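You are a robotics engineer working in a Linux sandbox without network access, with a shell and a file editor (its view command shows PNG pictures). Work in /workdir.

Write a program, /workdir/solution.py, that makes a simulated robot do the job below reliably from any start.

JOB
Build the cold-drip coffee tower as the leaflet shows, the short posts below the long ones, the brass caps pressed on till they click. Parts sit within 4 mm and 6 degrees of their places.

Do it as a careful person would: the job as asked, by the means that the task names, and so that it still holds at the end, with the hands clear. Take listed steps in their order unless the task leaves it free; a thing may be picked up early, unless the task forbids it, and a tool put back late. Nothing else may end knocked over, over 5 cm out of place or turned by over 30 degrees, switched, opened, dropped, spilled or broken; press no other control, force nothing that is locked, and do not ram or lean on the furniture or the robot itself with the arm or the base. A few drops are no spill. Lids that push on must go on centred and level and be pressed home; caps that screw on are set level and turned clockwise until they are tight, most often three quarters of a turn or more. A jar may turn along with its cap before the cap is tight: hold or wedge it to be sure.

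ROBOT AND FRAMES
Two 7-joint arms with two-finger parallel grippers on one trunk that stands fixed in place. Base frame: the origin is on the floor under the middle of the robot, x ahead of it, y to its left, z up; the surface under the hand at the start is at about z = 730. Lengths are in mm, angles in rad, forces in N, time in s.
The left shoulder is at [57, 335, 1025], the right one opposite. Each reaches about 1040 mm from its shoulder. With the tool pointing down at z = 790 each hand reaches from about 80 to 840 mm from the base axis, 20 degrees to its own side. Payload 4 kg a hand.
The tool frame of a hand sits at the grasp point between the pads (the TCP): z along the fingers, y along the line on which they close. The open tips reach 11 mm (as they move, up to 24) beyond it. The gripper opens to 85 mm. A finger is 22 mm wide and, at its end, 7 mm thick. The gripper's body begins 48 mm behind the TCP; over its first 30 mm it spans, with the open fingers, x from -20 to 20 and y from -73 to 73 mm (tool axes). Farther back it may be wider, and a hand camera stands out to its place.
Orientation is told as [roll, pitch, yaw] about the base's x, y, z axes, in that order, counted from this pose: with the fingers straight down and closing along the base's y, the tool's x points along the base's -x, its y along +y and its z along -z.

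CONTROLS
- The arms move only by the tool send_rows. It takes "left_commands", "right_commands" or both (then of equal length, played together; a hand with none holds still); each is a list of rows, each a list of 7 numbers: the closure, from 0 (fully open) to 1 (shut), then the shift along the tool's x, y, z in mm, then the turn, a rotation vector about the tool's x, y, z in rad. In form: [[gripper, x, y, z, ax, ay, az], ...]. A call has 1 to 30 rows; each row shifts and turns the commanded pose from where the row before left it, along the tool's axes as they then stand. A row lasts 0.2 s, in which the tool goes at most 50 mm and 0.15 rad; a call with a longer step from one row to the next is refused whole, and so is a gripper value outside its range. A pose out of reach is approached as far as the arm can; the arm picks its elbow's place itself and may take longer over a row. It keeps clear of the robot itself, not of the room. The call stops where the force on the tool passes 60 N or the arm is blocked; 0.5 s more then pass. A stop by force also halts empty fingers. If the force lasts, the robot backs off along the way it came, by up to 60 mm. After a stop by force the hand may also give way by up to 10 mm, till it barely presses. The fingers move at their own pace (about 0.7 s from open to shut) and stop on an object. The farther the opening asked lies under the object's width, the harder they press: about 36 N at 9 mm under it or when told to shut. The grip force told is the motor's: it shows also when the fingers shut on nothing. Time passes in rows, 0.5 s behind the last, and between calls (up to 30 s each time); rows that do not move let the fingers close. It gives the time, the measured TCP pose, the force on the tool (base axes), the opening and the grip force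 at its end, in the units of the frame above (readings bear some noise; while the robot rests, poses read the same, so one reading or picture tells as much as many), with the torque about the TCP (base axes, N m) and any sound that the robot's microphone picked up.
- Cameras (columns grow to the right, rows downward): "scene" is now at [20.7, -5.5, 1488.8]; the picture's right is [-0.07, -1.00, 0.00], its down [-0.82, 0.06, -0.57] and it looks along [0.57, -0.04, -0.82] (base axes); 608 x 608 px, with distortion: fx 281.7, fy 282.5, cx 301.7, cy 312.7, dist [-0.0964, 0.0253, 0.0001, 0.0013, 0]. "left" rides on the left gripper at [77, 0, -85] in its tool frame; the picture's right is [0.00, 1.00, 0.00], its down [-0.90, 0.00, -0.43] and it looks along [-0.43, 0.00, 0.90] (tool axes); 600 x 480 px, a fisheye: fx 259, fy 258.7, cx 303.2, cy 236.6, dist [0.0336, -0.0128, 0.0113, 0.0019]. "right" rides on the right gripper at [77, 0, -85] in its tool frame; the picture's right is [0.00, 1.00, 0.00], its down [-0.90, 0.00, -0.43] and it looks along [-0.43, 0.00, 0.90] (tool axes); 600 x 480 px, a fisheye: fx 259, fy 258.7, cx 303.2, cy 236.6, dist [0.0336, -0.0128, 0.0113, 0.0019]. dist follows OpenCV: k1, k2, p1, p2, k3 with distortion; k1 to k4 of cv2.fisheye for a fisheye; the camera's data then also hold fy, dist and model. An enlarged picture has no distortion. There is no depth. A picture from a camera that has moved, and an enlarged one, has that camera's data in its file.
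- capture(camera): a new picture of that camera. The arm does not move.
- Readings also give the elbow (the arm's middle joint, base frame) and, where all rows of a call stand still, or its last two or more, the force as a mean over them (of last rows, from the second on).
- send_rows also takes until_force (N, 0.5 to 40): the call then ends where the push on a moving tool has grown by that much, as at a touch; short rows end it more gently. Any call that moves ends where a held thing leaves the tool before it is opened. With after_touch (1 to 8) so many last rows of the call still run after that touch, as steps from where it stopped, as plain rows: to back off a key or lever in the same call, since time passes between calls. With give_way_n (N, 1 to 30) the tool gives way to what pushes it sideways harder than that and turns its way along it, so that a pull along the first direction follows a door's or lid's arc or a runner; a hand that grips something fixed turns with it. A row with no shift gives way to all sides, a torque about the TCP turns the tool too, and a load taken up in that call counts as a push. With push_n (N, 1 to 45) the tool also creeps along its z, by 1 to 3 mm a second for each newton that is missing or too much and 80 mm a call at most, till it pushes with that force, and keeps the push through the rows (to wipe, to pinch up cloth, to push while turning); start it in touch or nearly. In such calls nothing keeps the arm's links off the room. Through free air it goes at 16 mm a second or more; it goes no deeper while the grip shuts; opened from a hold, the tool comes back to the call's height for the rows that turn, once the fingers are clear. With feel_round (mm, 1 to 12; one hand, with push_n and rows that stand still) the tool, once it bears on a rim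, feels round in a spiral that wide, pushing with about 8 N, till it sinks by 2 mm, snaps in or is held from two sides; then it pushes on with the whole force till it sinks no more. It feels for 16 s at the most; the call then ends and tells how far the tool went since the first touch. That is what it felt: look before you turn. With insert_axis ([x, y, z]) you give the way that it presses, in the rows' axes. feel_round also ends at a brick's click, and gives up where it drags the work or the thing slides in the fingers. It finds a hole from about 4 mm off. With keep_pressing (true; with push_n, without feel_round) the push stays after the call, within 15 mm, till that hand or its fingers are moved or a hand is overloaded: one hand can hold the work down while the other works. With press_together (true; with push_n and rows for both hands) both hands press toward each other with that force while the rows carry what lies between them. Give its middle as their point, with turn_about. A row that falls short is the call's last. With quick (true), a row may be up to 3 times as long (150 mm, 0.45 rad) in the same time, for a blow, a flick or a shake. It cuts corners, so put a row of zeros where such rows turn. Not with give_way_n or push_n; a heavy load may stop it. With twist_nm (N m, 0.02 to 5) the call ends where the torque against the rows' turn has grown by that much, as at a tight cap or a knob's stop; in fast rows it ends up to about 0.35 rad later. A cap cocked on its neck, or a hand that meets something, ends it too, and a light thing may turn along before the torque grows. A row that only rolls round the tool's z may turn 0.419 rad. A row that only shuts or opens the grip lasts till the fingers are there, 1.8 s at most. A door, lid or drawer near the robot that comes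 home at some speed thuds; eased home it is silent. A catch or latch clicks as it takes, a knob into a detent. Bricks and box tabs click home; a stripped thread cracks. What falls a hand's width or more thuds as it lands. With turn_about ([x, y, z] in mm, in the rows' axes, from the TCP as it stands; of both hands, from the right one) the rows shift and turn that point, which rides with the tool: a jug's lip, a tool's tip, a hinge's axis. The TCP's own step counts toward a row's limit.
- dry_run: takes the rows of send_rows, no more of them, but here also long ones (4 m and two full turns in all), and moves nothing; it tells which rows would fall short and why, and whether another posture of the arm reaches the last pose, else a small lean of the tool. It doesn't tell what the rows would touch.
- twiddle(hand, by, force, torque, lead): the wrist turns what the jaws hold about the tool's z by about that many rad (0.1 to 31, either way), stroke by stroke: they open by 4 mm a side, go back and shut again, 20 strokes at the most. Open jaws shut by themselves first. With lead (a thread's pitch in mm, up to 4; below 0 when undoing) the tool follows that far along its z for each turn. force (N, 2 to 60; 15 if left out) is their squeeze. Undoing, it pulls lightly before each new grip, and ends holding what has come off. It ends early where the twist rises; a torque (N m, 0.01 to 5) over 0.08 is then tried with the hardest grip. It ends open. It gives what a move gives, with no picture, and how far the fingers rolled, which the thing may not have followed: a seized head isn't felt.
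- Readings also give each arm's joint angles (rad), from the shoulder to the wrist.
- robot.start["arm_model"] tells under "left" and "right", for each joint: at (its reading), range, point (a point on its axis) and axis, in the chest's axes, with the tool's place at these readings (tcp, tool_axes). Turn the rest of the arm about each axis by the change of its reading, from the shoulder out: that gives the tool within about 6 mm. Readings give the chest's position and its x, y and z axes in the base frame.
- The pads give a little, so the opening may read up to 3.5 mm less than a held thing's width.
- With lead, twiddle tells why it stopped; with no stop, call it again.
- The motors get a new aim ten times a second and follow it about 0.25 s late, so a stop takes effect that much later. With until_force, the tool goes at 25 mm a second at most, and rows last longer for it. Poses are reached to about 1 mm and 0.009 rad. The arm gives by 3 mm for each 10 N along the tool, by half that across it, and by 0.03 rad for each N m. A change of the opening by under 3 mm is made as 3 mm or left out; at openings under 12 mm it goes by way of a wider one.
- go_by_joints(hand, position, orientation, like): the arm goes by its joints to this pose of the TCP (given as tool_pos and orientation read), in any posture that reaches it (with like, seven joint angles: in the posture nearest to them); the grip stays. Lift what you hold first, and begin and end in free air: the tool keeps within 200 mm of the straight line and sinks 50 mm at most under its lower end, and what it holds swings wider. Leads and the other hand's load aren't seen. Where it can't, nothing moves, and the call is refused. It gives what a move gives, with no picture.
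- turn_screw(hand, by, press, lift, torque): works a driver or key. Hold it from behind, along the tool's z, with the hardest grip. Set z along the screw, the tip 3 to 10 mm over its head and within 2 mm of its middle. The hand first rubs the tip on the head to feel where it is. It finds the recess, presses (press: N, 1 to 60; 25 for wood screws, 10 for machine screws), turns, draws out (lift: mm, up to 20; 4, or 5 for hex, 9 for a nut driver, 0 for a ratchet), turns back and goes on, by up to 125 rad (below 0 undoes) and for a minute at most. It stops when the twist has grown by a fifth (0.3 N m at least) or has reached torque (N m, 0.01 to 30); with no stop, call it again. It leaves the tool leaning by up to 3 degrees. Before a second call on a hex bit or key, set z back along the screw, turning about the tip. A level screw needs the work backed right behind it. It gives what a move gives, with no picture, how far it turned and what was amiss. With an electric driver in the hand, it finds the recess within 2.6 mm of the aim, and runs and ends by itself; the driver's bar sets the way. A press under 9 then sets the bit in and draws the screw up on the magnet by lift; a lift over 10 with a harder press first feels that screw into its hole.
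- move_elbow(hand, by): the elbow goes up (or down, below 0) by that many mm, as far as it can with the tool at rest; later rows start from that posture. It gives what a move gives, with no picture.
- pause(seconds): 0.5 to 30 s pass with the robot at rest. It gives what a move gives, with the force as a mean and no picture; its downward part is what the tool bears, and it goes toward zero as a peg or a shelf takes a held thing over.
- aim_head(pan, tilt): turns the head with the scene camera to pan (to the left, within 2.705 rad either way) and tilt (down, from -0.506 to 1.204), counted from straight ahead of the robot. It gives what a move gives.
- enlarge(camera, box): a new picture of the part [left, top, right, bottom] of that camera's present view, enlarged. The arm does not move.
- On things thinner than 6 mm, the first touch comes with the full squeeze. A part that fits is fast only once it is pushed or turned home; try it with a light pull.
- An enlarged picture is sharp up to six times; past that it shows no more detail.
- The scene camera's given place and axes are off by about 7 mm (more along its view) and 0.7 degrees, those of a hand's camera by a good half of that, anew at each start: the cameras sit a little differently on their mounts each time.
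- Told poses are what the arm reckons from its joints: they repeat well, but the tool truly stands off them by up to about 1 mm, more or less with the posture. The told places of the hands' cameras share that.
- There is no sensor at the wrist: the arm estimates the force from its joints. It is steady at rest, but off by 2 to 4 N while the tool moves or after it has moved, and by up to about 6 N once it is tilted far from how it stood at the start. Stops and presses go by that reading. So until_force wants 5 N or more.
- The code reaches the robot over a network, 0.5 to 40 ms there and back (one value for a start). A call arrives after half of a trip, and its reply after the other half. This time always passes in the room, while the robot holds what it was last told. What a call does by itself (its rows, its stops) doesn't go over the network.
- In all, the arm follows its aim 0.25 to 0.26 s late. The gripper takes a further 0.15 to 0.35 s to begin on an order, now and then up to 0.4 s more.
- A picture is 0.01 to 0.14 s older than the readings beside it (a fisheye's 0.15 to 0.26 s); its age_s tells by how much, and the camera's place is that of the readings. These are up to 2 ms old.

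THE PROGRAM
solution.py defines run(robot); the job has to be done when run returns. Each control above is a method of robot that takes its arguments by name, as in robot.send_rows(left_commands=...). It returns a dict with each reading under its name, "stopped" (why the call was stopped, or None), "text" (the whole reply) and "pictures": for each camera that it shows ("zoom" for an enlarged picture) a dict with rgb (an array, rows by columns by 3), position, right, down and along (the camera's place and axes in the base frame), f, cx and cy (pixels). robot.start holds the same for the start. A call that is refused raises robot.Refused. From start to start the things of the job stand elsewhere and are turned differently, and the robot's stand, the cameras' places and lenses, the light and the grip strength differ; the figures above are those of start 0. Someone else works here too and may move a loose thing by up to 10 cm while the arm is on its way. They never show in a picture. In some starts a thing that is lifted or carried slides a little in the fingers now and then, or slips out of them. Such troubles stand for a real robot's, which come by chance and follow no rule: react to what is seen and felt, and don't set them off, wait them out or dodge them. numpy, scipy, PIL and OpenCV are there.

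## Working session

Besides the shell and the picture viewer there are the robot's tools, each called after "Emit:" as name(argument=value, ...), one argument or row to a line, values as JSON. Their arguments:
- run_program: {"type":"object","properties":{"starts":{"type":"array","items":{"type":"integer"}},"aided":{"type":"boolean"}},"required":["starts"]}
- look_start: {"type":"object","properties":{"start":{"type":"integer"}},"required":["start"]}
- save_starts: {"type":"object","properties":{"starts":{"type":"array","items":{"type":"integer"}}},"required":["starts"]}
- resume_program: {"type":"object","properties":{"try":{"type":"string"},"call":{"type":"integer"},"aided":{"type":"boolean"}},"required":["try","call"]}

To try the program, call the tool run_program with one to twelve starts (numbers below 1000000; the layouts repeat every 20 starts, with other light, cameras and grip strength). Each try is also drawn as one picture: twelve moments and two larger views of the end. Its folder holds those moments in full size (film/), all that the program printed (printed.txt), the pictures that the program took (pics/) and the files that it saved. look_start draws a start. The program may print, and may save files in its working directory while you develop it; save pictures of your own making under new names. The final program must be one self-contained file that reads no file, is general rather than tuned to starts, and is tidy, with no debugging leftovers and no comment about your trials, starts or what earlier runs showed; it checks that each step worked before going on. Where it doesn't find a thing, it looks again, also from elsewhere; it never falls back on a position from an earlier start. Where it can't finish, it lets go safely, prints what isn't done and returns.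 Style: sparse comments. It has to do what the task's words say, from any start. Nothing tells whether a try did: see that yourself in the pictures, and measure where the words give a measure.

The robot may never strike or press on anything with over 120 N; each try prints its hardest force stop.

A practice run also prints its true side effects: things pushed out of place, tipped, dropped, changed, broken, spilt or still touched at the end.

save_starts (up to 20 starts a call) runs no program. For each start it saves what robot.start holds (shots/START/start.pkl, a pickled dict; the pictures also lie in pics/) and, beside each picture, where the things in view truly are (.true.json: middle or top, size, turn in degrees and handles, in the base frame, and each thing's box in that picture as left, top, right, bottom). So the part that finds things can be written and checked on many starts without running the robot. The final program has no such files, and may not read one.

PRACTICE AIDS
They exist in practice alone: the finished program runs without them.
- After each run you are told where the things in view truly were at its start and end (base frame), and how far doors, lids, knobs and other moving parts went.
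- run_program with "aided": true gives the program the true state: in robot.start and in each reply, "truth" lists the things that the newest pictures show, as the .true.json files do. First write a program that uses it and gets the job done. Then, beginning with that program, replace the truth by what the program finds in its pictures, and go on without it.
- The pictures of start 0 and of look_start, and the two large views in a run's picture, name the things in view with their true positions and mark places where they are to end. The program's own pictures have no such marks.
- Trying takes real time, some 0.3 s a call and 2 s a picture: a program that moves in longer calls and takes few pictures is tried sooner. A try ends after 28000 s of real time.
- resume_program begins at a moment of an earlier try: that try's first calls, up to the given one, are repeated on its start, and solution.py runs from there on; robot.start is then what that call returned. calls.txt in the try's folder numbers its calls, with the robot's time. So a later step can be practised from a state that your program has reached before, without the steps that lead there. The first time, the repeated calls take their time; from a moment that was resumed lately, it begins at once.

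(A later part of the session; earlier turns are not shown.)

```bash
cd /workdir && cat src/7_planning.py src/8_surveying.py
```

```text
# ---------------------------------------------------------------- choosing a grasp

@dataclass(eq=False)
class Grip:
    width: float
    height: float           # of the grasp point on the part's axis
    depth: float            # how far the finger tips reach past that point
    leans: tuple            # angles in degrees between the fingers and the axis
    spare: float = 7        # room on each side of the open fingers
    offset: float = 0       # of the grasp point along the line of closing
    cost: float = 0

    @property
    def opening(self):
        return min(self.width + 2 * self.spare, FULL_GAP)

    def tool(self, lean, spin):
        """The tool's pose in the part's frame."""
        return pose([0, self.offset, self.height], leaning(0, np.radians(lean), spin)) \
            @ pose([0, 0, self.depth - tip_reach(self.width)])


GRIPS = {
    SHORT_POST: [Grip(20, 82, 14, (20, 30, 40, 60, 75)), Grip(20, 75, 5, (70, 60), cost=8)],
    LONG_POST: [Grip(20, 118, 14, (20, 30, 40, 60, 75)), Grip(20, 105, 5, (70, 60), cost=8)],
    CARAFE: [Grip(68, 24, 10, (55, 65, 45)), Grip(47.5, 80, 10, (30, 20, 45, 60, 90), cost=5)],
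    CYLINDER: [Grip(54, 70, 14, (35, 25, 45, 60, 75))],
    FILTER: [Grip(14, 78, 7, (20, 10, 30, 45), spare=6)],
    VALVE: [Grip(52, 42, 6, (25, 35, 15, 45), spare=6), Grip(52, 46, 5, (60,), spare=6, cost=8)],
    FLASK: [Grip(71, 56, 10, (60, 70, 80)), Grip(43, 108, 6, (35, 45, 25, 60), cost=5)],
    STOPPER: [Grip(14, 25, 4.5, (30, 20, 40), spare=6), Grip(50, 12, 5, (45, 60, 75), cost=8)],
    CAP: [Grip(19, 16.5, 5, (70, 80, 60), spare=6)],
    SHELF: [Grip(68, 1 + 11 * np.sin(np.radians(lean)), 0, (lean,), spare=9, offset=offset, cost=lean / 5)
            for lean in (0, 6, 12, 18, 24, 30) for offset in (-51, 51)],
}
# Further grips that serve only to turn a part round on the table.
TURNING_GRIPS = {
    SHORT_POST: [Grip(20, 60, 5, (90, 105, 120))], LONG_POST: [Grip(20, 80, 5, (90, 105, 120))],
    CARAFE: [Grip(68, 20, 8, (90, 120, 135))], CYLINDER: [Grip(54, 45, 8, (90, 120, 135))],
    FILTER: [Grip(14, 78, 3, (75, 90, 105))], VALVE: [Grip(52, 36, 4, (90, 120, 135))],
    FLASK: [Grip(71, 50, 8, (90, 120))], STOPPER: [Grip(50, 9, 3, (90, 120))],
    CAP: [Grip(19, 11, 5, (90, 105, 115), spare=6)], SHELF: [],
}
SPINS = np.arange(24) * np.pi / 12
LOOK_BACK, LEAVE_BACK, LIFT, HOVER = 80.0, 60.0, 60.0, 22.0
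DETOUR_COST = 20


@dataclass
class Seat:
    """Where a part is to go: its pose there, how deep it goes in, and the parts that take it."""
    frame: np.ndarray
    depth: float
    takers: list
    mouth: np.ndarray       # points on the rims or pins that it has to meet

    def holds(self, part, slack):
        return np.linalg.norm((part.frame - self.frame)[:3, 3]) < slack and part.frame[2, 2] > 0.99


@dataclass
class Plan:
    cost: float
    taking_cost: float
    seat: Seat
    arm: Arm
    grip: Grip
    on_part: np.ndarray     # the tool's pose in the part's frame
    posture: np.ndarray     # for the look before the grasp


def backed(tool, distance):
    return tool @ pose([0, 0, -distance])


def crowding(obstacles, paths, balls, least=2.0):
    """A cost for how near the hand comes to things along each path."""
    room = obstacles.hand_clearance(paths, balls).min(-1)
    return np.where(room > least, 12 * np.maximum(0, 1 - room / 22) ** 2, np.inf)


def path_costs(arm, paths, balls, obstacles):
    cost, q = arm.postures(paths[:, [0, len(paths[0]) // 2, -1]], obstacles)
    fit = np.isfinite(cost)
    if fit.any():
        cost[fit] += crowding(obstacles, paths[fit], balls)
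    return cost, q[:, 0]


def clears_table(tools, grip):
    tips = np.array([(x, y, tip_reach(grip.width)) for x in (-11, 11) for y in (-grip.opening / 2, grip.opening / 2)])
    rest = hand_balls(grip.opening)[PAD_BALLS:]
    return (carry(tools, tips)[..., 2].min(-1) > TABLE_Z + 0.6) \
        & ((carry(tools, rest[:, :3])[..., 2] - rest[:, 3]).min(-1) > TABLE_Z + 5)


def taking(arm, part, grip, on_part):
    """Costs and first postures for taking a part with the tool at these poses on it."""
    tools = part.frame @ on_part
    paths = np.stack([backed(tools, LOOK_BACK), backed(tools, LOOK_BACK / 3), tools,
                      raised(tools, LIFT / 3), raised(tools, LIFT)], 1)
    cost, q = path_costs(arm, paths, hand_balls(grip.opening), arm.obstacles(part, top=False))
    return np.where(clears_table(tools, grip), cost, np.inf), q


def placing(arm, part, grip, hold, seat):
    """Costs, first postures and the part's spins for all ways to set a part so held on its seat."""
    spins = SPINS[::8] if part.shape is SHELF else SPINS
    tools = seat.frame @ spun(spins) @ inverse(hold)
    paths = np.stack([raised(tools, seat.depth + HOVER), raised(tools, seat.depth / 2), tools,
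                      backed(tools, LEAVE_BACK / 3), backed(tools, LEAVE_BACK)], 1)
    obstacles = arm.obstacles(part, *[taker for taker, _ in seat.takers if taker.shape is not BASE], top=False)
    cost, q = path_costs(arm, paths, hand_balls(grip.opening), obstacles)
    return np.where(clears_table(raised(tools, 2), grip), cost, np.inf), q, spins


def plans_for(arms, part, seat):
    """All ways to take a part where it is and set it on a seat."""
    plans = []
    grips = GRIPS[part.shape] + ([] if seat.takers else TURNING_GRIPS[part.shape])
    grips += [replace(grip, spare=3, cost=grip.cost + 10) for grip in grips if not part.shape.flat]
    for arm in arms:
        across = max(0, -arm.side * part.frame[1, 3]) / 60
        for grip in grips:
            for rank, lean in enumerate(grip.leans):
                for spin in (np.pi,) if part.shape is CAP and seat.takers else (np.pi, 0):
                    on_part = spun(SPINS) @ grip.tool(lean, spin)
                    first, q = taking(arm, part, grip, on_part)
                    if np.isfinite(first).any():
                        kinds = on_part[:8 if part.shape is SHELF else 1]
                        second = [placing(arm, part, grip, inverse(tool), seat)[0].min() for tool in kinds]
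                        cost = first + np.resize(second, len(SPINS)) + grip.cost + rank + across + 6 * (spin == 0)
                        plans += [Plan(cost[k], first[k], seat, arm, grip, on_part[k], q[k]) for k in np.flatnonzero(cost < np.inf)]
    return plans


def table_seat(frame):
    return Seat(frame, 34, [], frame[None, :3, 3])


def spare_seats(room, part):
    """Roomy spots on the table for a part: standing, or else lying with its top toward the robot."""
    frame, (deep, wide) = room.table
    spots = carry(frame, np.array([(x, y, 0) for x in np.arange(80 - deep, -40, 20) for y in np.arange(130 - wide, wide - 80, 20)]))
    space = room.obstacles(part, top=False).distance(spots + 15 * UP) - part.shape.radius
    worth = np.minimum(space, 80) - np.abs(spots[:, 0] - 540) / 10 - np.abs(np.abs(spots[:, 1]) - 230) / 15 \
        + np.minimum(np.linalg.norm(spots - room.base.frame[:3, 3], axis=1), 260) / 5
    best = [np.where(side * spots[:, 1] > 0, worth, -999).argmax() for side in (1, -1)]
    best = sorted([k for k in best if space[k] > 15], key=lambda k: -worth[k])
    standing, *others = resting_poses(part.shape)
    rests = ([] if part.shape is CAP else [standing]) + [spun(np.pi) @ rest for rest in others if is_lying(rest)][:1]
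    return [table_seat(shifted(rest, spots[k])) for rest in rests for k in best]


def plan_move(arms, part, seat, attempt):
    """The best way to bring a part to its seat, or else to a spot from which that is easier."""
    plans, rng = plans_for(arms, part, seat), np.random.default_rng(attempt)
    for spare in spare_seats(arms[0].room, part):
        if min([plan.cost for plan in plans], default=np.inf) > DETOUR_COST + 12:
            plans += [replace(plan, cost=plan.cost + DETOUR_COST) for plan in plans_for(arms, part, spare)]
    if not plans:
        raise Cornered(f'no hand can take the {part.shape.name} there')
    return min(plans, key=lambda plan: plan.cost + 3 * attempt * rng.random())


def blocking(arms, part, seat):
    """The loose neighbour without which a cornered part can be taken."""
    loose = [p for p in arms[0].room.standing(part)
             if p.shape is not BASE and not p.built and np.linalg.norm(p.middle - part.middle) < 110 + p.shape.radius]
    loose.sort(key=lambda p: np.linalg.norm(p.middle - part.middle))
    for neighbour in loose[:4]:
        neighbour.lost = True
        plans = plans_for(arms, part, seat)
        neighbour.lost = False
        if plans:
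            return neighbour
    return loose[0] if loose else part


def peeking(arm, goal, seat, posture):
    """A tool pose near the one over the seat from which the camera sees the seat past the held part."""
    over, radius = raised(goal, seat.depth + HOVER) @ inverse(arm.hold), arm.load.shape.radius
    shifts = np.array([turn(2, way) @ [far * (radius + 12), 0, high] for way in SPINS[::2]
                       for far in (0.4, 0.8, 1.3, 1.8) for high in (0, 40)])
    tools, balls, obstacles = shifted(over, shifts), arm.balls(), arm.obstacles()
    seen = np.array([in_sight((tool @ arm.mount)[:3, 3], seat.mouth, moved_balls(tool, balls)).mean() for tool in tools])
    paths = np.stack([tools, shifted(over, shifts / 2)], 1)
    cost, q = arm.postures(paths, obstacles, near=posture)
    cost += crowding(obstacles, paths, balls, least=5) / 2 + np.linalg.norm(shifts, axis=1) / 15 - 25 * seen
    return (tools[cost.argmin()], q[cost.argmin(), 0]) if cost.min() < np.inf else (over, posture)


# ---------------------------------------------------------------- surveying

# The views of the base that calibrate a hand's camera: change of heading, lean, spin, distance.
CALIBRATION_VIEWS = [(0, 0.55, 1, 230), (0, 0.35, 1, 130), (0, 0.3, 0.5, 150), (0, 0.3, 1.5, 150), (-0.6, 0.65, 1, 150)]
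HAND_CAMERA_SIGMAS = np.array([3, 3, 6, 0.006, 0.006, 0.006])
SCENE_CAMERA_SIGMAS = 2.3 * HAND_CAMERA_SIGMAS


class Surveyor:
    """Calibrates the cameras and keeps the room's contents up to date."""

    def __init__(self, link, room, arms):
        self.link, self.room, self.arms = link, room, arms
        self.scene_fix, self.overview = np.zeros(6), None

    def scene_view(self):
        """The whole table with the arms out of the way, joined from enlargements by the head's camera."""
        for arm in self.arms:
            arm.park()
        self.link.call('aim_head', pan=0, tilt=0.92)
        time.sleep(0.5)
        self.overview = self.link.capture('scene')
        whole = View(self.overview, self.scene_fix)
        if self.room.table is None:
            self.room.furnish(whole)
        frame, (deep, wide) = self.room.table
        corners = [(x, y, z) for x in (-deep, 0.7 * deep) for y in (-wide, wide) for z in (0, 60)]
        pixels = whole.project(carry(frame, np.array(corners)))
        size, low, high = 0.44 * whole.picture['f'], pixels.min(0) - 4, pixels.max(0) + 4
        u, v = (np.linspace(a + size / 2, b - size / 2, int((b - a) / (0.92 * size)) + 1) for a, b in zip(low, high))
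        return View(stitch([self.link.enlarge('scene', np.array([a, b]), size) for a in u for b in v]), self.scene_fix)

    @staticmethod
    def face(arm, target, swing, lean, spin, distance, clearance=45):
        """Points the hand at a target from a distance, or from higher up if need be; tells whether it could."""
        x, y = target[:2] - [59, arm.side * 335]
        axes = leaning(np.arctan2(y, x) + arm.side * swing, lean, spin * np.pi)
        tools, obstacles = raised(backed(pose(target, axes), distance), np.arange(0, 150, 15.0)), arm.obstacles()
        cost, q = arm.postures(tools[:, None], obstacles)
        usable = (cost < 12) & (obstacles.hand_clearance(tools, arm.balls()) > clearance)
        if usable.any():
            arm.travel(q[usable.argmax(), 0])
        return usable.any()

    def calibrate_hand(self, arm):
        """Finds how the hand's camera sits from views of the base and the shelves, and gives the parts so measured."""
        room, base, sightings = self.room, self.room.base, []
        for stance in CALIBRATION_VIEWS:
            if not self.face(arm, base.frame[:3, 3] + 40 * UP, *stance, clearance=45 if sightings else 75):
                continue
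            for part in room.standing():
                if part.shape.flat and unit(part.middle - arm.tool[:3, 3]) @ (arm.tool @ arm.mount)[:3, 2] > 0.55:
                    known = any(part is s[1] for s in sightings)
                    view = arm.look(surround(part, 15 if known else 35), settle=part is base)
                    frame, fit = (settle if known else locate)(part, view, 15 if known else 40, room.standing(part),
                                                                 (3, 3, 3, 0.01, 0.01, 0.05))
                    if fit > 0.6:
                        part.frame = part.frame if known else pose([*frame[:2, 3], TABLE_Z], turn(2, yaw_of(frame)))
                        sightings.append((view, part, frame))
                    elif part is base and sum(s[1] is base for s in sightings) < 3:
                        raise Trouble('the base is not where it was')
        if sum(s[1] is base for s in sightings) < 3:
            raise Trouble(f'the {arm.name} camera did not get enough views of the base')
        fix, frames, error = calibrate(sightings, HAND_CAMERA_SIGMAS, 10)
        if error > 0.5:
            raise Trouble(f'the views of the {arm.name} camera do not agree')
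        arm.fix, arm.calibrated = fix, True
        for part, frame in frames.items():
            room.put(part, frame)
        return list(frames)

    def calibrate_scene(self, anchors, first_frames):
        """Finds how the head's camera sits from parts that a hand has measured, and takes stock afresh."""
        room, view, sightings = self.room, self.scene_view(), []
        for part in anchors:
            seen, fit = settle(Part(part.shape, first_frames[part]), view, 3, [], (3, 3, 0, 0, 0, 0.05))
            if fit > 0.4:
                sightings.append((view, part, seen @ spun(THIRD * np.round(yaw_of(inverse(seen) @ part.frame) / THIRD))))
        if sightings:
            self.scene_fix = calibrate(sightings, SCENE_CAMERA_SIGMAS, 0.01)[0]
        for part in room.standing(*anchors):
            part.frame, part.lost = None, True
        room.furnish(View(self.overview, self.scene_fix))
        room.take_stock(View(view.picture, self.scene_fix))

    def get_ready(self):
        left, right = self.arms
        self.survey([self.room.base])
        if not left.calibrated:
            first_frames = {part: part.frame for part in self.room.standing()}
            self.calibrate_scene(self.calibrate_hand(left), first_frames)
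        self.calibrate_hand(right)

    def survey(self, wanted):
        """Looks the table over again, and through the hands' cameras while a wanted part stays lost."""
        self.room.take_stock(self.scene_view())
        self.seek(wanted)

    def seek(self, wanted):
        frame, (deep, wide) = self.room.table
        spots = list(carry(frame, np.array([(x * deep, y * wide, 0) for x in (-0.6, 0.1) for y in (-0.65, 0, 0.65)])))
        spots = [p.middle * [1, 1, 0] + TABLE_Z * UP for p in wanted if p.lost and p.frame is not None] + spots
        for spot in spots:
            for arm in sorted(self.arms, key=lambda arm: -arm.side * spot[1]):
                if any(p.lost for p in wanted) and not arm.load and self.face(arm, spot, 0, 0.6, 1, 270, clearance=75):
                    self.room.take_stock(arm.look())
        for part in wanted:
            if part.lost:
                raise Trouble(f'the {part.shape.name} is nowhere to be seen')

    def measure_base(self):
        """Finds the base, and with it the tower, in a close view by an empty hand."""
        base, tower = self.room.base, self.room.tower()
        others = [p for p in self.room.standing(base) if not (p.built and p.shape is SHORT_POST)]
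        for arm in [arm for arm in self.arms if not arm.load]:
            for lean, distance in ((0.8, 200), (1.05, 230), (0.55, 230)):
                if self.face(arm, base.frame[:3, 3] + 40 * UP, 0, lean, 1, distance):
                    frame, fit = locate(tower, arm.look(surround(tower, 35)), 30, others)
                    if fit > 0.5:
                        return self.room.put(base, frame)
        raise Trouble('the base is not where it was')
```

```bash
cd /workdir && cat src/9_building.py; cat dev/trace.py dev/drop.py
```

```text
# ---------------------------------------------------------------- building

@dataclass
class Step:
    shape: Shape
    height: float           # of the part's foot over the table
    depth: float            # how far it goes into or over what takes it
    takers: list            # the steps whose parts take it; BASE for the base
    post: int = None        # which of the three post places it has


STEPS = [Step(CARAFE, 20, 4, [BASE]), *[Step(SHORT_POST, 20, 18, [BASE], k) for k in range(3)],
         Step(SHELF, 120, 28, [1, 2, 3]), Step(CYLINDER, 120, 12, [4]), Step(FILTER, 137, 73, [5]),
         *[Step(LONG_POST, 132, 16, [1 + k], k) for k in range(3)],
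         Step(SHELF, 272, 28, [7, 8, 9]), *[Step(CAP, 284, 16, [7 + k], k) for k in range(3)],
         Step(VALVE, 252, 32, [10]), Step(FLASK, 288, 12, [14]), Step(STOPPER, 390, 8, [15])]
ATTEMPTS = 8
# Where a part that sticks is tried next: ahead of the hand and to its left.
PROBES = [(0, 0), (2, 0), (-2, 0), (0, 2), (0, -2), (4, 0), (-4, 0), (2.5, 2.5), (2.5, -2.5), (-2.5, 2.5), (-2.5, -2.5)]


class Builder:
    def __init__(self, robot):
        self.link, self.room = Link(robot), Room()
        self.arms = left, right = [Arm(self.link, name, self.room) for name in ('left', 'right')]
        left.other, right.other = right, left
        self.surveyor = Surveyor(self.link, self.room, self.arms)
        self.built, self.post_places, self.origin = {BASE: self.room.base}, None, None
        self.done = 0

    # ---- taking

    def approach(self, part, seat, attempt):
        """Brings a hand before the part, measures the part from there and gives the plan that holds."""
        for _ in range(4):
            plan, planned = plan_move(self.arms, part, seat, attempt), part.frame
            arm = plan.arm
            arm.travel(plan.posture)
            arm.open_to(plan.grip.opening)
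            frame, fit = locate(part, arm.look(surround(part, 25)), 20, self.room.standing(part))
            self.confirm(part, frame, fit)
            if np.linalg.norm(rotation_between(planned, frame)) < 0.25 \
                    and taking(arm, part, plan.grip, plan.on_part[None])[0][0] < plan.taking_cost + 5:
                return plan
        raise Trouble(f'the {part.shape.name} looks different from each side')

    @staticmethod
    def confirm(part, frame, fit):
        if fit < part.shape.convincing:
            part.lost = part.refuted = True
            raise Trouble(f'the {part.shape.name} is not where it was')
        part.frame = frame

    def take(self, part, plan):
        """Grips the part before the hand and lifts it."""
        arm, grip = plan.arm, plan.grip
        try:
            arm.move(backed(part.frame @ plan.on_part, 25))
            self.confirm(part, *settle(part, arm.look(surround(part, 8)), 3, self.room.standing(part)))
            if not arm.glide(part.frame @ plan.on_part, 6, until_force=8):
                raise Trouble(f'the hand met something on its way to the {part.shape.name}')
            arm.open_to(0)
            view = arm.look(surround(part, 8))
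            if abs(arm.gap - grip.width) > 6:
                raise Trouble(f'the fingers did not close on the {part.shape.name}')
            gripped = inverse(view.tool) @ settle(part, view, 3, [], (1.5, 1.5, 0, 0.005, 0.005, 0.03), (-0.04, 0, 0.04))[0]
            arm.load, arm.grip, arm.hold = part, grip, gripped
            part.held, part.taken, self.origin = True, True, table_seat(part.frame)
            arm.move(raised(arm.aim, LIFT), 8)
            self.check_hold(arm, arm.look(surround(part, 12, arm.tool @ arm.hold)))
        except Trouble:
            if not arm.load:
                arm.open_to(grip.opening)
                arm.glide(backed(arm.aim, LEAVE_BACK))
            raise

    def fetch(self, part, seat, attempt, may_clear=True):
        """Takes a part for its seat, unless it is on it; if need be, moves a neighbour or turns the part round first."""
        for _ in range(4):
            try:
                plan = self.approach(part, seat, attempt)
            except Cornered:
                if not may_clear:
                    raise
                self.set_aside(blocking(self.arms, part, seat), attempt)
                continue
            if seat.takers and seat.holds(part, 4):
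                return plan.arm
            self.take(part, plan)
            if plan.seat is seat:
                return plan.arm
            self.put_down(plan.arm, plan.seat)
        raise Trouble(f'the {part.shape.name} cannot be taken so that it goes on its seat')

    def set_aside(self, part, attempt):
        for spare in spare_seats(self.room, part):
            with suppress(Cornered):
                return self.put_down(self.fetch(part, spare, attempt, may_clear=False), spare)
        raise Trouble(f'the {part.shape.name} is in the way and cannot be moved')

    def check_hold(self, arm, view):
        """Measures how the part sits in the fingers; tells whether it has slid."""
        shape, believed, closing = arm.load.shape, view.tool @ arm.hold, view.tool[:3, 1]
        pinch = carry(view.tool, UP[None] * (tip_reach(arm.gap) - arm.grip.depth))[0]
        level = pose(pinch, turn(2, np.arctan2(-closing[0], closing[1])))
        in_pads, twist = level_grid(14, 1)[:, [0, 2, 1]] @ level[:3, :3].T, 0.02 * shape.flat
        tilts = level @ pose(axes=turn(1, np.arange(-6, 7) * 0.04)) @ inverse(level) @ believed
        slides = [([believed], np.outer(np.arange(15), -UP), (0, 0.5, 2, 0, 0, 0), 0.05),
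                  ([believed], in_pads, (2, 0.5, 2, 0.005, 0.01, twist), 0.1),
                  (tilts, in_pads, (2, 0.5, 2, 0.01, 0.04, twist), 0.15)]
        others = self.room.standing()
        fits = [rate(shape, believed, view, others)]
        for frames, shifts, sigmas, doubt in slides:
            frame, fit = refine(shape, search(shape, frames, shifts, view, 1, others)[0], view, sigmas, level, others)
            fits.append((frame, fit - doubt))
        frame = best_fit(fits)[0]
        arm.hold = inverse(view.tool) @ frame
        return np.abs(carry(frame - believed, shape.balls()[:, :3])).max() > 2

    # ---- setting down

    def aim_at(self, arm, view, goal, seat):
        """The goal, moved by as much as the view shows the takers to stand off their places."""
        held, offsets, missed = Part(arm.load.shape, view.tool @ arm.hold), [], False
        for taker, nominal in seat.takers:
            others = [*self.room.standing(taker), held]
            if len(outline(taker.shape, taker.frame, view, others)[0]) >= 30:
                frame, fit = settle(taker, view, 5, others, (1, 1, 0, 0, 0, 0.01))
                if fit < 0.6 * taker.shape.convincing:
                    missed = True
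                else:
                    taker.frame = frame
                    offsets.append(frame[:3, 3] - nominal[:3, 3] if len(seat.takers) > 1
                                   else (frame @ inverse(nominal) @ goal - goal)[:3, 3])
        if missed and not offsets:
            raise Trouble(f'the seat of the {held.shape.name} is not where it was')
        return shifted(goal, np.mean(offsets, 0) * [1, 1, 0]) if offsets else goal

    def line_up(self, arm, seat):
        """Holds the part just over its seat; gives the pose that it is to reach and by how much the arm misses its aim."""
        part = arm.load
        for _ in range(4):
            cost, q, spins = placing(arm, part, arm.grip, arm.hold, seat)
            k = (cost + 0.5 * np.abs(q - arm.q).max(1)).argmin()
            if not np.isfinite(cost[k]):
                break
            goal = seat.frame @ spun(spins[k])
            tool, posture = peeking(arm, goal, seat, q[k])
            arm.travel(posture, tool)
            view = arm.look(np.vstack([surround(part, 6, arm.tool @ arm.hold), *[seat.mouth + d for d in level_grid(20, 20)]]))
            if self.check_hold(arm, view):
                continue
            goal = self.aim_at(arm, view, goal, seat)
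            arm.move(raised(goal, seat.depth + HOVER) @ inverse(arm.hold))
            arm.jump(raised(goal, seat.depth + 8) @ inverse(arm.hold), arm.q)
            view = arm.look(surround(part, 10, arm.tool @ arm.hold))
            if not self.check_hold(arm, view):
                return goal, (view.tool @ arm.hold - goal)[:3, 3] * [1, 1, 0]
            arm.move(raised(arm.aim, HOVER))
        raise Trouble(f'the {part.shape.name} does not sit in the fingers as it should')

    def lower(self, arm, seat, goal, miss):
        """Lowers the held part, trying again a little to the side where it sticks; tells whether it is seated."""
        heading = turn(2, np.arctan2(arm.aim[1, 2], arm.aim[0, 2]))
        for probe in PROBES:
            tool = shifted(goal, heading @ [*probe, 0] - 0.7 * miss) @ inverse(arm.hold)
            arm.jump(raised(tool, seat.depth + 4), arm.q)
            arm.glide(raised(tool, -6), 4, until_force=12)
            arm.relax()
            view = arm.look(surround(arm.load, 10, arm.tool @ arm.hold))
            slid = self.check_hold(arm, view)
            height_left = (view.tool @ arm.hold - goal)[2, 3]
            if height_left < min(4, 0.6 * seat.depth):
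                return True
            arm.glide(raised(arm.aim, seat.depth + 10 - height_left), 8)
            if slid:
                return False
        raise Trouble(f'the {arm.load.shape.name} stuck on the way to its seat')

    def set_down(self, arm, seat):
        """Sets the held part on its seat and lets go."""
        part = arm.load
        for _ in range(3):
            goal, miss = self.line_up(arm, seat)
            if self.lower(arm, seat, goal, miss):
                part.frame, part.held, arm.load = goal, False, None
                return arm.open_to(arm.grip.opening)
        raise Trouble(f'the {part.shape.name} keeps sliding in the fingers')

    def withdraw(self, arm, part):
        """Backs the hand away from a part that it has let go, and checks that the part stays."""
        arm.glide(backed(arm.aim, LEAVE_BACK), 10)
        view, others = arm.look(surround(part, 10)), self.room.standing(part)
        frame, fit = refine(part.shape, part.frame, view, (1, 1, 0, 0, 0, 0.01 * part.shape.flat), others=others)
        self.confirm(part, frame, 2 * fit)

    def press_home(self, arm, cap):
        """Presses on a cap with the side of the shut fingers till it clicks."""
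        axes, start = arm.aim[:3, :3], arm.aim
        side = -axes[:, 0] * np.sign(axes[2, 0])
        on_top = pose(cap.frame[:3, 3] + (CAP.height + 0.5) * UP - 11 * side - (tip_reach(0) - 14) * axes[:, 2], axes)
        arm.move(raised(start, CAP.height + 4))
        arm.opening = 0
        arm.move(raised(on_top, 6), 4)
        for force in (30, 40):
            if not self.has_clicked():
                arm.glide(raised(on_top, -force), 2.5, until_force=force)
                arm.relax()
        arm.glide(raised(on_top, 10))
        arm.glide(backed(arm.aim, LEAVE_BACK), 10)
        if not self.has_clicked():
            raise Trouble('the cap did not click')

    def has_clicked(self):
        sounds = [sound for sound in self.link.heard if sound in ('snap', 'click', 'pop')]
        return bool(sounds) and sounds[-1] != 'pop'

    def put_down(self, arm, seat):
        part = arm.load
        self.set_down(arm, seat)
        self.withdraw(arm, part)

    def lay_down(self, arm):
        """Lowers a load onto a free spot, however it sits in the fingers, and lets go there."""
        part, balls = arm.load, moved_balls(arm.hold, arm.load.shape.balls())
        tools = np.array([pose(seat.frame[:3, 3] * [1, 1, 0], leaning(heading, lean, spin)) for seat in spare_seats(self.room, part)
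                          for heading in SPINS[::2] for lean in (0, 0.4, 0.8, 1.1) for spin in (np.pi, 0)]).reshape(-1, 4, 4)
        tools = raised(tools, TABLE_Z + 30 - (carry(tools, balls[:, :3])[..., 2] - balls[:, 3]).min(-1))
        cost, q = path_costs(arm, np.stack([tools, raised(tools, -30)], 1), hand_balls(FULL_GAP), arm.obstacles())
        cost += carry(tools @ arm.hold, UP[None] * part.shape.height / 2)[:, 0, 2]
        if not np.isfinite(cost).any():
            raise Trouble(f'there is no room to put the {part.shape.name} down')
        arm.travel(q[cost.argmin()])
        arm.glide(raised(arm.aim, -50), 4, until_force=8)
        arm.relax()
        part.frame, part.held, part.lost, arm.load = arm.tool @ arm.hold, False, True, None
        arm.open_to(arm.gap + 14)
        arm.glide(backed(arm.aim, LEAVE_BACK), 10)

    def put_back(self):
        """Sets what a hand holds where it came from, or else on a free spot of the table."""
        for arm in self.arms:
            for seat in [self.origin, *spare_seats(self.room, arm.load)[:2]] if arm.load else ():
                with suppress(Trouble):
                    if arm.load:
                        self.put_down(arm, seat)
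            if arm.load:
                self.lay_down(arm)

    # ---- the steps

    def nominal(self, number):
        """Where a step's part belongs, given the base as it now stands."""
        if number is BASE:
            return self.room.base.frame
        step = STEPS[number]
        return self.room.base.frame @ pose(UP * step.height + (0 if step.post is None else self.post_places[step.post]))

    def seat_for(self, number):
        step, frame = STEPS[number], self.nominal(number)
        on_pins = step.shape is SHELF or step.post is not None
        rim = circle(5 if on_pins else step.shape.hull[0][0], step.depth, 8)[0]
        mouth = np.vstack([rim + place for place in POST_PLACES]) if step.shape is SHELF else rim
        return Seat(frame, step.depth, [(self.built[k], self.nominal(k)) for k in step.takers], carry(frame, mouth))

    def choose(self, shape, seat, attempt):
        """A loose part of this shape: one on the seat, else one that was dropped, else the farthest."""
        loose = [p for p in self.room.parts if p.shape is shape and not p.built]
        if all(p.lost for p in loose):
            self.surveyor.seek(loose[:1])
        found = sorted([p for p in loose if not p.lost], key=lambda p: (not p.taken, -p.frame[0, 3]))
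        return next((p for p in found if seat.holds(p, 15)), found[attempt // 3 % len(found)])

    def do_step(self, number, attempt):
        if attempt:
            self.recover()
        seat = self.seat_for(number)
        part = self.choose(STEPS[number].shape, seat, attempt)
        arm = self.fetch(part, seat, attempt)
        try:
            if arm.load:
                self.link.heard = []
                self.set_down(arm, seat)
            (self.press_home if part.shape is CAP else self.withdraw)(arm, part)
        except Trouble:
            if part.lost and apart(part.frame, seat.frame) < 15:
                self.room.put(part, seat.frame)
            raise
        part.built, self.built[number] = True, part

    def recover(self):
        """Lets things come to rest, frees the hands and looks at the table and the tower again."""
        self.link.call('pause', seconds=1.5)
        base, was_holding = self.room.base.frame, any(arm.load for arm in self.arms)
        self.put_back()
        self.surveyor.survey([self.room.base])
        if was_holding or self.room.base.frame is not base:
            self.surveyor.measure_base()

    def get_ready(self, attempt):
        for arm in self.arms if self.room.table is None else ():
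            arm.jump(forward(arm.side, arm.rest)[0], arm.rest)
        self.surveyor.get_ready()
        self.post_places = POST_PLACES[np.argsort(-carry(self.room.base.frame, POST_PLACES)[:, 0])]
        with suppress(Trouble):
            self.surveyor.seek(self.room.parts)

    def build(self):
        persist(self.get_ready)
        while self.done < len(STEPS):
            persist(partial(self.do_step, self.done))
            self.done += 1

    def stand_clear(self):
        """Puts back what a hand still holds and takes the hands away."""
        for action in (self.put_back, *[arm.park for arm in self.arms]):
            with suppress(Trouble):
                action()


def persist(action):
    """Tries an action till it works, telling it how many attempts have failed."""
    for attempt in range(ATTEMPTS):
        try:
            return action(attempt)
        except Trouble as trouble:
            print(f'Trouble: {trouble}.')
    raise Trouble(f'{ATTEMPTS} attempts at a step failed')


def run(robot):
    builder = Builder(robot)
    try:
        builder.build()
        print('The tower is built.')
    except Trouble as trouble:
        print(f'Stopped: {trouble}. Not in place:', ', '.join(step.shape.name for step in STEPS[builder.done:]))
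    builder.stand_clear()


# ================= development harness
import pickle, sys, traceback, os
np.set_printoptions(precision=1, suppress=True, linewidth=200)
cv2.setNumThreads(1)
SPENT = {}; T0 = time.time()
LOG = open('log.txt', 'w'); N = [0]; WORLD = []; TRUTH = [[]]; B = [None]; QUIET = [0]
def say(*a): _print(*a, file=LOG, flush=True)
_print = print
def print(*a): _print(*a); say('!!', 'call', N[0], *a)
def watch(truth):
    things = truth['things'] if isinstance(truth, dict) else truth
    TRUTH[0] = things
    held = [a for a in B[0].arms if a.load] if B[0] else []
    for o in things:
        c = np.array(o['centre'], float)
        if any(a.load.shape.name == o['name'] and np.linalg.norm(a.tool[:3, 3] - c) < 110 for a in held): continue
        d = [np.linalg.norm(c - w) for n, w in WORLD if n == o['name']]
        if not d or min(d) > 3:
            WORLD.append((o['name'], c))
            if d and N[0] > 15: say('    TRUE new place #%d' % N[0], o['name'], c, 'tilt', o.get('tilt'), 'from nearest %.0f' % min(d))
def true_error(shape, frame):
    m = Part(shape, frame).middle; os_ = [o for o in TRUTH[0] if o['name'] == shape.name]
    if not os_: return ''
    o = min(os_, key=lambda o: np.linalg.norm(m - o['centre']))
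    return 'ERR %s tilt %s/%.0f' % (m - o['centre'], o.get('tilt'), np.degrees(np.arccos(np.clip(frame[2, 2], -1, 1))))
_call = Link.call
def call(self, control, **k):
    t0 = time.time()
    try: r = _call(self, control, **k)
    except Refusal as e:
        say('!! REFUSED', N[0], e, str(k)[:400], 'q', self.now.get(k.get('hand', 'left') + '_joint angles')); raise
    N[0] += 1; SPENT[control] = SPENT.get(control, 0) + np.array([1, time.time() - t0])
    if r.get('truth') and control in ('capture', 'enlarge'):
        try: watch(r['truth'])
        except Exception as e: say('watch failed', e, str(r['truth'])[:300])
    extra = [l for l in r['text'].split('\n') if 'heard' in l]
    if control in ('send_rows', 'go_by_joints'):
        h = k.get('hand') or ('left' if 'left_commands' in k else 'right')
        rows = k.get(h + '_commands'); opts = {a: b for a, b in k.items() if a not in ('hand', 'position', 'orientation', 'like', 'insert_axis') and 'commands' not in a}
        say('  #%d t%.0f' % (N[0], r['clock']), h[0], ('rows%d %s %s' % (len(rows), np.sum(rows, 0)[1:4].round(1), list(opts.values()) or '')) if rows else 'joints',
            'at', np.array(r[h + '_tool_pos']), 'F', np.array(r[h + '_ft_force']).round(), 'gap', r[h + '_finger_gap'], 'g%.0f' % r[h + '_grasp_force'], ('STOP ' + r['stopped'].split('): ')[-1][:70]) if r['stopped'] else '', extra or '')
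    elif extra: say('  #%d' % N[0], control, extra)
    return r
Link.call = call
def keep(v, room, **more):
    v.n = N[0]; p = dict(v.picture); p['rgb'] = cv2.imencode('.jpg', np.uint8(p['rgb']), [cv2.IMWRITE_JPEG_QUALITY, 90])[1]
    with open('views.pkl', 'ab') as f:
        pickle.dump(dict(n=N[0], pic=p, balls=np.float32(v.balls), parts=[(q.shape.name, q.frame) for q in room.standing()], truth=TRUTH[0], **more), f)
    return v
_look = Arm.look
def look(self, *a, **k):
    v = _look(self, *a, **k)
    return keep(v, self.room, arm=self.name, fix=self.fix, tool=v.tool, gap=self.gap, load=self.load and self.load.shape.name, hold=self.hold)
Arm.look = look
_scene_view = Surveyor.scene_view
def scene_view(self):
    v = keep(_scene_view(self), self.room, arm='scene', fix=self.scene_fix, tool=None, gap=0, load=None, hold=None); say('  SCENE', v.n); return v
Surveyor.scene_view = scene_view
_take_stock = Room.take_stock
def take_stock(self, view):
    before = [(p.frame, p.lost) for p in self.parts]; t = time.time(); _take_stock(self, view)
    say('  STOCK %.0fs' % (time.time() - t), [p.shape.name + (' LOST' if p.lost else ' %s%s' % (p.middle.round(), ' lying' * int(is_lying(p.frame))))
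                                            for p, (f, l) in zip(self.parts, before) if p.lost or (p.frame is not f and (f is not None or N[0] > 60))])
Room.take_stock = take_stock
def note(view, shape, frame, f, fit, tag='fit'):
    say('    ' + tag, getattr(view, 'n', 0), shape.name, f[:3, 3], 'moved', f[:3, 3] - frame[:3, 3], 'rot', np.degrees(frame[:3, :3] @ rotation_between(frame, f)), fit if isinstance(fit, str) else '%.2f' % fit, true_error(shape, f))
    with open('fits.pkl', 'ab') as g: pickle.dump(([getattr(view, 'n', 0)], shape.name, frame, f, fit), g)
FITS = []
_rate = rate
def rate(*a):
    r = _rate(*a); FITS.append(r[1]); return r
_refine = refine
def refine(shape, frame, view, *a, **k):
    f, fit = _refine(shape, frame, view, *a, **k)
    if not QUIET[0]: note(view, shape, frame, f, fit)
    return f, fit
def quiet(fn):
    def g(part, view, *a, **k):
        QUIET[0] += 1; f, fit = fn(part, view, *a, **k); QUIET[0] -= 1
        if not QUIET[0]: note(view, part.shape, part.frame, f, fit, fn.__name__)
        return f, fit
    return g
settle, locate = quiet(settle), quiet(locate)
_check_hold = Builder.check_hold
def check_hold(self, arm, view):
    before = view.tool @ arm.hold; QUIET[0] += 1; FITS.clear(); r = _check_hold(self, arm, view); QUIET[0] -= 1
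    note(view, arm.load.shape, before, view.tool @ arm.hold, ' '.join('%.2f' % f for f in FITS), 'SLID' if r else 'hold'); return r
Builder.check_hold = check_hold
_set_down = Builder.set_down
def set_down(self, arm, seat):
    p = arm.load; _set_down(self, arm, seat); say('  SEATED', p.shape.name, 'left %.1f' % ((arm.tool @ arm.hold)[2, 3] - p.frame[2, 3]), 'off nominal', (p.frame - seat.frame)[:2, 3])
Builder.set_down = set_down
_calibrate = calibrate
def calibrate(*a):
    r = _calibrate(*a); say('CAL', r[0][:3], np.degrees(r[0][3:]), 'err %.2f' % r[2], len(a[0]), [(p.shape.name, f[:2, 3], round(float(np.degrees(yaw_of(f))), 1)) for p, f in r[1].items()]); return r
_plan_move = plan_move
def plan_move(arms, part, *a, **k):
    t = time.time(); p = _plan_move(arms, part, *a, **k); T = part.frame @ p.on_part
    say('PLAN', part.shape.name, part.frame[:3, 3].round(), p.arm.name, 'cost %.1f w%d lean %d head %d' % (p.cost, p.grip.width, round(np.degrees(np.arccos(-p.on_part[2, 2]))), np.degrees(np.arctan2(T[1, 2], T[0, 2]))), '%.0fs' % (time.time() - t))
    return p
SHAPES = {s.name: s for s in (BASE, SHELF, SHORT_POST, LONG_POST, CARAFE, CYLINDER, FLASK, FILTER, VALVE, STOPPER, CAP)}
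def save(b, name):
    class P(pickle.Pickler):
        def persistent_id(s, o):
            if isinstance(o, Shape): return ('shape', o.name)
            if o is b.link: return ('link', 0)
            if isinstance(o, View) or (isinstance(o, dict) and 'rgb' in o): return ('none', 0)
            if isinstance(o, type) and globals().get(o.__name__) is o and o.__module__ == Part.__module__: return ('class', o.__name__)
    with open('state_%s.pkl' % name, 'wb') as f: P(f).dump((N[0], b))
    say('STATE', name, 'call', N[0], 'real %.0f' % (time.time() - T0))
def load(robot, path):
    link = Link.__new__(Link); link.robot = robot; link.now = dict(robot.start); link.heard = []
    link.cameras = pickle.load(open(os.path.dirname(path) + '/cameras.pkl', 'rb'))
    class U(pickle.Unpickler):
        def persistent_load(s, i): return {'shape': lambda: SHAPES[i[1]], 'link': lambda: link, 'none': lambda: None, 'class': lambda: globals()[i[1]]}[i[0]]()
    N[0], b = U(open(path, 'rb')).load()
    return b
_do_step = Builder.do_step
def do_step(self, number, attempt):
    save(self, '%d%s' % (number, '_%d' % attempt if attempt else '')); return _do_step(self, number, attempt)
Builder.do_step = do_step
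def resumed(robot): return None
_run, _Builder = run, Builder
def run(robot):
    b = resumed(robot)
    if b:
        b.get_ready = lambda attempt: b.__dict__.pop('get_ready')
    b = B[0] = b or _Builder(robot)
    pickle.dump({k: dict(p, rgb=np.zeros_like(p['rgb'][..., :3]) + 9) for k, p in b.link.cameras.items()}, open('cameras.pkl', 'wb'))
    _Builder.__new__ = staticmethod(lambda c, *a: b if a else object.__new__(c)); _Builder.__init__ = lambda s, r: None
    try: _run(robot)
    except Exception: traceback.print_exc(file=sys.stdout); traceback.print_exc(file=LOG)
    say('END real %.0f' % (time.time() - T0), 'clock', b.link.now.get('clock'), {k: v.round().tolist() for k, v in SPENT.items()})


# ================= practice: drop parts on purpose to exercise the recovery
DROP = dict(rng=None, at=None, done=set(), chance=0.5)
_take = Builder.take
def take(self, part, plan):
    d = DROP
    if d['rng'] is None: d['rng'] = np.random.default_rng(int(abs(self.link.robot.start['left_tool_pos'][0]) * 10 + self.link.robot.start['pictures']['scene']['f'] * 100))
    d['at'] = None
    if self.done not in d['done'] and plan.seat.takers:
        d['done'].add(self.done)
        if d['rng'].random() < d['chance']: d['at'] = d['rng'].uniform(-0.4, 1)
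    _take(self, part, plan)
Builder.take = take
def let_fall(arm):
    DROP['at'] = None; say('!! DROP', N[0], arm.load.shape.name, (arm.tool @ arm.hold)[:3, 3])
    arm.open_to(arm.gap + 8); arm.link.call('pause', seconds=0.6); arm.open_to(0); arm.link.now['stopped'] = 'left the tool'
_move = Arm.move
def move(self, goal, stride=15.0):
    if self.load and DROP['at'] is not None and DROP['at'] < 0:
        _move(self, raised(self.aim, 60 + 100 * DROP['at']), stride); let_fall(self); self.check_load()
    _move(self, goal, stride)
Arm.move = move
_follow = Arm.follow
def follow(self, goal, tool=None):
    if self.load and DROP['at'] is not None:
        route = np.array(find_route(self.side, self.q, goal, self.balls(), self.obstacles(), self.rest, True))
        s = np.r_[0, np.cumsum(np.abs(np.diff(route, axis=0)).max(1))]; at = DROP['at'] * s[-1]
        stops = [q for q, u in zip(route, s) if u <= at] + [np.array([np.interp(at, s, c) for c in route.T])]
        for a, b in zip(stops, stops[1:]):
            for q in short_legs(self.side, a, b): self.jump(forward(self.side, q)[0], q)
        let_fall(self); self.check_load()
    _follow(self, goal, tool)
Arm.follow = follow
ATTEMPTS = 4; DROP['chance'] = 0.7
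def mock_step(self, number, attempt):
    save(self, 'm%d_%d' % (number, attempt))
    if attempt: self.recover()
    seat = self.seat_for(number); part = self.choose(STEPS[number].shape, seat, attempt); arm = self.fetch(part, seat, attempt)
    if DROP['at'] is not None: self.line_up(arm, seat)
    self.put_down(arm, spare_seats(self.room, part)[0]); part.built = True
def build(self):
    persist(self.get_ready); broken = False
    while self.done < len(STEPS):
        try: persist(partial(mock_step, self, self.done) if broken else partial(self.do_step, self.done))
        except Trouble:
            broken = True; DROP['chance'] = 1; say('!! GAVE UP', self.done)
            with suppress(Trouble): self.put_back()
            loose = sorted([p for p in self.room.parts if p.shape is STEPS[self.done].shape and not p.built], key=lambda p: (not p.taken, not p.lost))
            loose[0].built = True
        if broken: self.built.setdefault(self.done, Part(STEPS[self.done].shape, self.nominal(self.done)))
        self.done += 1
Builder.build = build
```

Emit:
run_program(
  starts=[37,38,39,40],
)

```text
start 37: the program ran to its end; ended at 1007 s after 589 calls; force stops 0; side effects: none; picture: runs/019_start37/film.png
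truly, at the start (base frame, mm): tower base middle [623.0, -32.0, 749.0], turned -90.0 degrees; glass carafe middle [455.0, -139.0, 773.0], turned -75.0 degrees; short post middle [436.0, 257.0, 808.0], turned -92.0 degrees; short post middle [433.0, 197.0, 808.0], turned -92.0 degrees; short post middle [431.0, 138.0, 808.0], turned -92.0 degrees; round shelf middle [628.0, 167.0, 736.0], turned -88.0 degrees; long post middle [495.0, 255.0, 828.0], turned -92.0 degrees; long post middle [493.0, 195.0, 828.0], turned -92.0 degrees; long post middle [491.0, 135.0, 828.0], turned -92.0 degrees; round shelf middle [627.0, -237.0, 736.0], turned 172.0 degrees; glass cylinder middle [479.0, -280.0, 775.0], turned -111.0 degrees; coffee filter middle [470.0, -31.0, 772.0], turned 83.0 degrees; drip valve middle [462.0, -404.0, 760.0], turned -88.0 degrees; water flask middle [536.0, -402.0, 811.0], turned -88.0 degrees; flask stopper middle [404.0, -329.0, 745.0], turned 90.0 degrees; brass cap middle [464.0, 374.0, 739.0], turned 152.0 degrees
truly, at the end (base frame, mm): tower base middle [623.0, -32.0, 749.0], turned -90.0 degrees; glass carafe middle [623.0, -32.0, 793.0], turned -120.0 degrees; short post middle [687.0, -33.0, 814.0], turned -60.0 degrees; short post middle [591.0, -88.0, 814.0], turned -165.0 degrees; short post middle [591.0, 23.0, 814.0], turned -151.0 degrees; round shelf middle [623.0, -32.0, 1008.0], turned -90.0 degrees; long post middle [687.0, -33.0, 946.0], turned -73.0 degrees; long post middle [591.0, -88.0, 946.0], turned -107.0 degrees; long post middle [591.0, 24.0, 946.0], turned -92.0 degrees; round shelf middle [623.0, -32.0, 856.0], turned 150.0 degrees; glass cylinder middle [622.0, -33.0, 895.0], turned -21.0 degrees; coffee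 filter middle [622.0, -33.0, 909.0], turned 67.0 degrees; drip valve middle [462.0, -404.0, 760.0], turned -88.0 degrees; water flask middle [536.0, -402.0, 811.0], turned -88.0 degrees; flask stopper middle [404.0, -329.0, 745.0], turned 90.0 degrees; brass cap middle [591.0, -88.0, 1028.0], turned 135.0 degrees
Trouble: the glass carafe is not where it was.
Trouble: the brass cap is in the way and cannot be moved.
Trouble: the brass cap is in the way and cannot be moved.
Trouble: the brass cap is in the way and cannot be moved.
Trouble: the brass cap is in the way and cannot be moved.
Trouble: the brass cap is in the way and cannot be moved.
Trouble: the brass cap is in the way and cannot be moved.
Trouble: the brass cap is in the way and cannot be moved.
Trouble: the brass cap is in the way and cannot be moved.
Trouble: the brass cap is in the way and cannot be moved.
Trouble: the brass cap is in the way and cannot be moved.
Trouble: the brass cap is in the way and cannot be moved.
Trouble: the brass cap is in the way and cannot be moved.
Trouble: the brass cap is in the way and cannot be moved.
Trouble: the brass cap is in the way and cannot be moved.
Stopped: 8 attempts at a step failed. Not in place: brass cap, drip valve, water flask, flask stopper

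start 38: the program ran to its end; ended at 1019 s after 489 calls; force stops 0; side effects: none; picture: runs/019_start38/film.png
truly, at the start (base frame, mm): tower base middle [581.0, -92.0, 749.0], turned -93.0 degrees; glass carafe middle [419.0, -162.0, 773.0], turned -132.0 degrees; short post middle [387.0, 175.0, 808.0], turned -88.0 degrees; short post middle [389.0, 115.0, 808.0], turned -88.0 degrees; short post middle [392.0, 55.0, 808.0], turned -88.0 degrees; round shelf middle [623.0, 127.0, 736.0], turned -80.0 degrees; long post middle [447.0, 178.0, 828.0], turned -88.0 degrees; long post middle [449.0, 118.0, 828.0], turned -88.0 degrees; long post middle [452.0, 58.0, 828.0], turned -88.0 degrees; round shelf middle [498.0, -322.0, 736.0], turned -177.0 degrees; glass cylinder middle [344.0, -309.0, 775.0], turned -162.0 degrees; coffee filter middle [363.0, -412.0, 772.0], turned 167.0 degrees; drip valve middle [483.0, -493.0, 754.0], turned -51.0 degrees; water flask middle [643.0, -475.0, 811.0], turned -88.0 degrees; flask stopper middle [342.0, -495.0, 745.0], turned 103.0 degrees; brass cap middle [373.0, -58.0, 739.0], turned -49.0 degrees
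truly, at the end (base frame, mm): tower base middle [581.0, -92.0, 749.0], turned -93.0 degrees; glass carafe middle [581.0, -92.0, 793.0], turned -162.0 degrees; short post middle [547.0, -146.0, 814.0], turned 133.0 degrees; short post middle [553.0, -35.0, 814.0], turned -165.0 degrees; short post middle [646.0, -96.0, 814.0], turned -120.0 degrees; round shelf middle [582.0, -93.0, 856.0], turned -93.0 degrees; long post middle [547.0, -146.0, 946.0], turned -75.0 degrees; long post middle [553.0, -35.0, 946.0], turned -75.0 degrees; long post middle [646.0, -95.0, 946.0], turned -60.0 degrees; round shelf middle [582.0, -92.0, 1008.0], turned -93.0 degrees; glass cylinder middle [582.0, -93.0, 895.0], turned 151.0 degrees; coffee filter middle [584.0, -93.0, 909.0], turned -109.0 degrees; drip valve middle [582.0, -92.0, 1006.0], turned 154.0 degrees; water flask middle [583.0, -92.0, 1073.0], turned 28.0 degrees; flask stopper middle [583.0, -91.0, 1135.0], turned -137.0 degrees; brass cap middle [547.0, -145.0, 1028.0], turned -106.0 degrees
The tower is built.

start 39: the program ran to its end; ended at 975 s after 486 calls; force stops 0; side effects: none; picture: runs/019_start39/film.png
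truly, at the start (base frame, mm): tower base middle [622.0, 15.0, 749.0], turned -96.0 degrees; glass carafe middle [459.0, -73.0, 773.0], turned -13.0 degrees; short post middle [413.0, 306.0, 808.0], turned -87.0 degrees; short post middle [416.0, 246.0, 808.0], turned -87.0 degrees; short post middle [418.0, 186.0, 808.0], turned -87.0 degrees; round shelf middle [650.0, 287.0, 736.0], turned 111.0 degrees; long post middle [473.0, 308.0, 828.0], turned -87.0 degrees; long post middle [475.0, 248.0, 828.0], turned -87.0 degrees; long post middle [478.0, 189.0, 828.0], turned -87.0 degrees; round shelf middle [742.0, -204.0, 736.0], turned -163.0 degrees; glass cylinder middle [578.0, -194.0, 775.0], turned -103.0 degrees; coffee filter middle [430.0, -229.0, 772.0], turned 126.0 degrees; drip valve middle [582.0, -379.0, 760.0], turned -91.0 degrees; water flask middle [656.0, -380.0, 811.0], turned -91.0 degrees; flask stopper middle [428.0, -329.0, 745.0], turned -90.0 degrees; brass cap middle [416.0, 432.0, 739.0], turned -136.0 degrees
truly, at the end (base frame, mm): tower base middle [622.0, 15.0, 749.0], turned -96.0 degrees; glass carafe middle [622.0, 15.0, 793.0], turned -16.0 degrees; short post middle [585.0, -37.0, 814.0], turned -154.0 degrees; short post middle [596.0, 73.0, 814.0], turned -159.0 degrees; short post middle [686.0, 9.0, 814.0], turned -144.0 degrees; round shelf middle [623.0, 15.0, 1008.0], turned 24.0 degrees; long post middle [586.0, -37.0, 946.0], turned -99.0 degrees; long post middle [596.0, 73.0, 946.0], turned -139.0 degrees; long post middle [686.0, 9.0, 946.0], turned -69.0 degrees; round shelf middle [623.0, 15.0, 856.0], turned -96.0 degrees; glass cylinder middle [623.0, 15.0, 895.0], turned -92.0 degrees; coffee filter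 middle [623.0, 14.0, 909.0], turned 107.0 degrees; drip valve middle [622.0, 14.0, 1006.0], turned -39.0 degrees; water flask middle [623.0, 14.0, 1073.0], turned 11.0 degrees; flask stopper middle [623.0, 14.0, 1135.0], turned 54.0 degrees; brass cap middle [586.0, -37.0, 1028.0], turned 132.0 degrees
The tower is built.

start 40: the program ran to its end; ended at 1046 s after 536 calls; force stops 0; side effects: none; picture: runs/019_start40/film.png
truly, at the start (base frame, mm): tower base middle [640.0, -45.0, 749.0], turned -90.0 degrees; glass carafe middle [494.0, -209.0, 773.0], turned -103.0 degrees; short post middle [478.0, 220.0, 808.0], turned -84.0 degrees; short post middle [484.0, 160.0, 808.0], turned -84.0 degrees; short post middle [491.0, 100.0, 808.0], turned -84.0 degrees; round shelf middle [705.0, 170.0, 736.0], turned -75.0 degrees; long post middle [537.0, 226.0, 828.0], turned -84.0 degrees; long post middle [544.0, 167.0, 828.0], turned -84.0 degrees; long post middle [551.0, 107.0, 828.0], turned -84.0 degrees; round shelf middle [678.0, -253.0, 736.0], turned -112.0 degrees; glass cylinder middle [480.0, -60.0, 775.0], turned 80.0 degrees; coffee filter middle [631.0, -492.0, 772.0], turned -9.0 degrees; drip valve middle [506.0, -307.0, 754.0], turned -166.0 degrees; water flask middle [687.0, -415.0, 811.0], turned -90.0 degrees; flask stopper middle [507.0, -396.0, 745.0], turned 8.0 degrees; brass cap middle [704.0, 313.0, 739.0], turned 169.0 degrees
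truly, at the end (base frame, mm): tower base middle [640.0, -45.0, 749.0], turned -90.0 degrees; glass carafe middle [641.0, -45.0, 793.0], turned -133.0 degrees; short post middle [609.0, 11.0, 814.0], turned -137.0 degrees; short post middle [609.0, -100.0, 814.0], turned 134.0 degrees; short post middle [705.0, -45.0, 814.0], turned -121.0 degrees; round shelf middle [641.0, -45.0, 856.0], turned -90.0 degrees; long post middle [609.0, 11.0, 946.0], turned -91.0 degrees; long post middle [609.0, -100.0, 946.0], turned -87.0 degrees; long post middle [705.0, -45.0, 946.0], turned -29.0 degrees; round shelf middle [641.0, -45.0, 1008.0], turned -90.0 degrees; glass cylinder middle [641.0, -45.0, 895.0], turned 78.0 degrees; coffee filter middle [641.0, -45.0, 909.0], turned 98.0 degrees; drip valve middle [641.0, -45.0, 1006.0], turned 119.0 degrees; water flask middle [642.0, -45.0, 1073.0], turned 18.0 degrees; flask stopper middle [641.0, -46.0, 1135.0], turned 169.0 degrees; brass cap middle [705.0, -45.0, 1028.0], turned 75.0 degrees
The tower is built.
```

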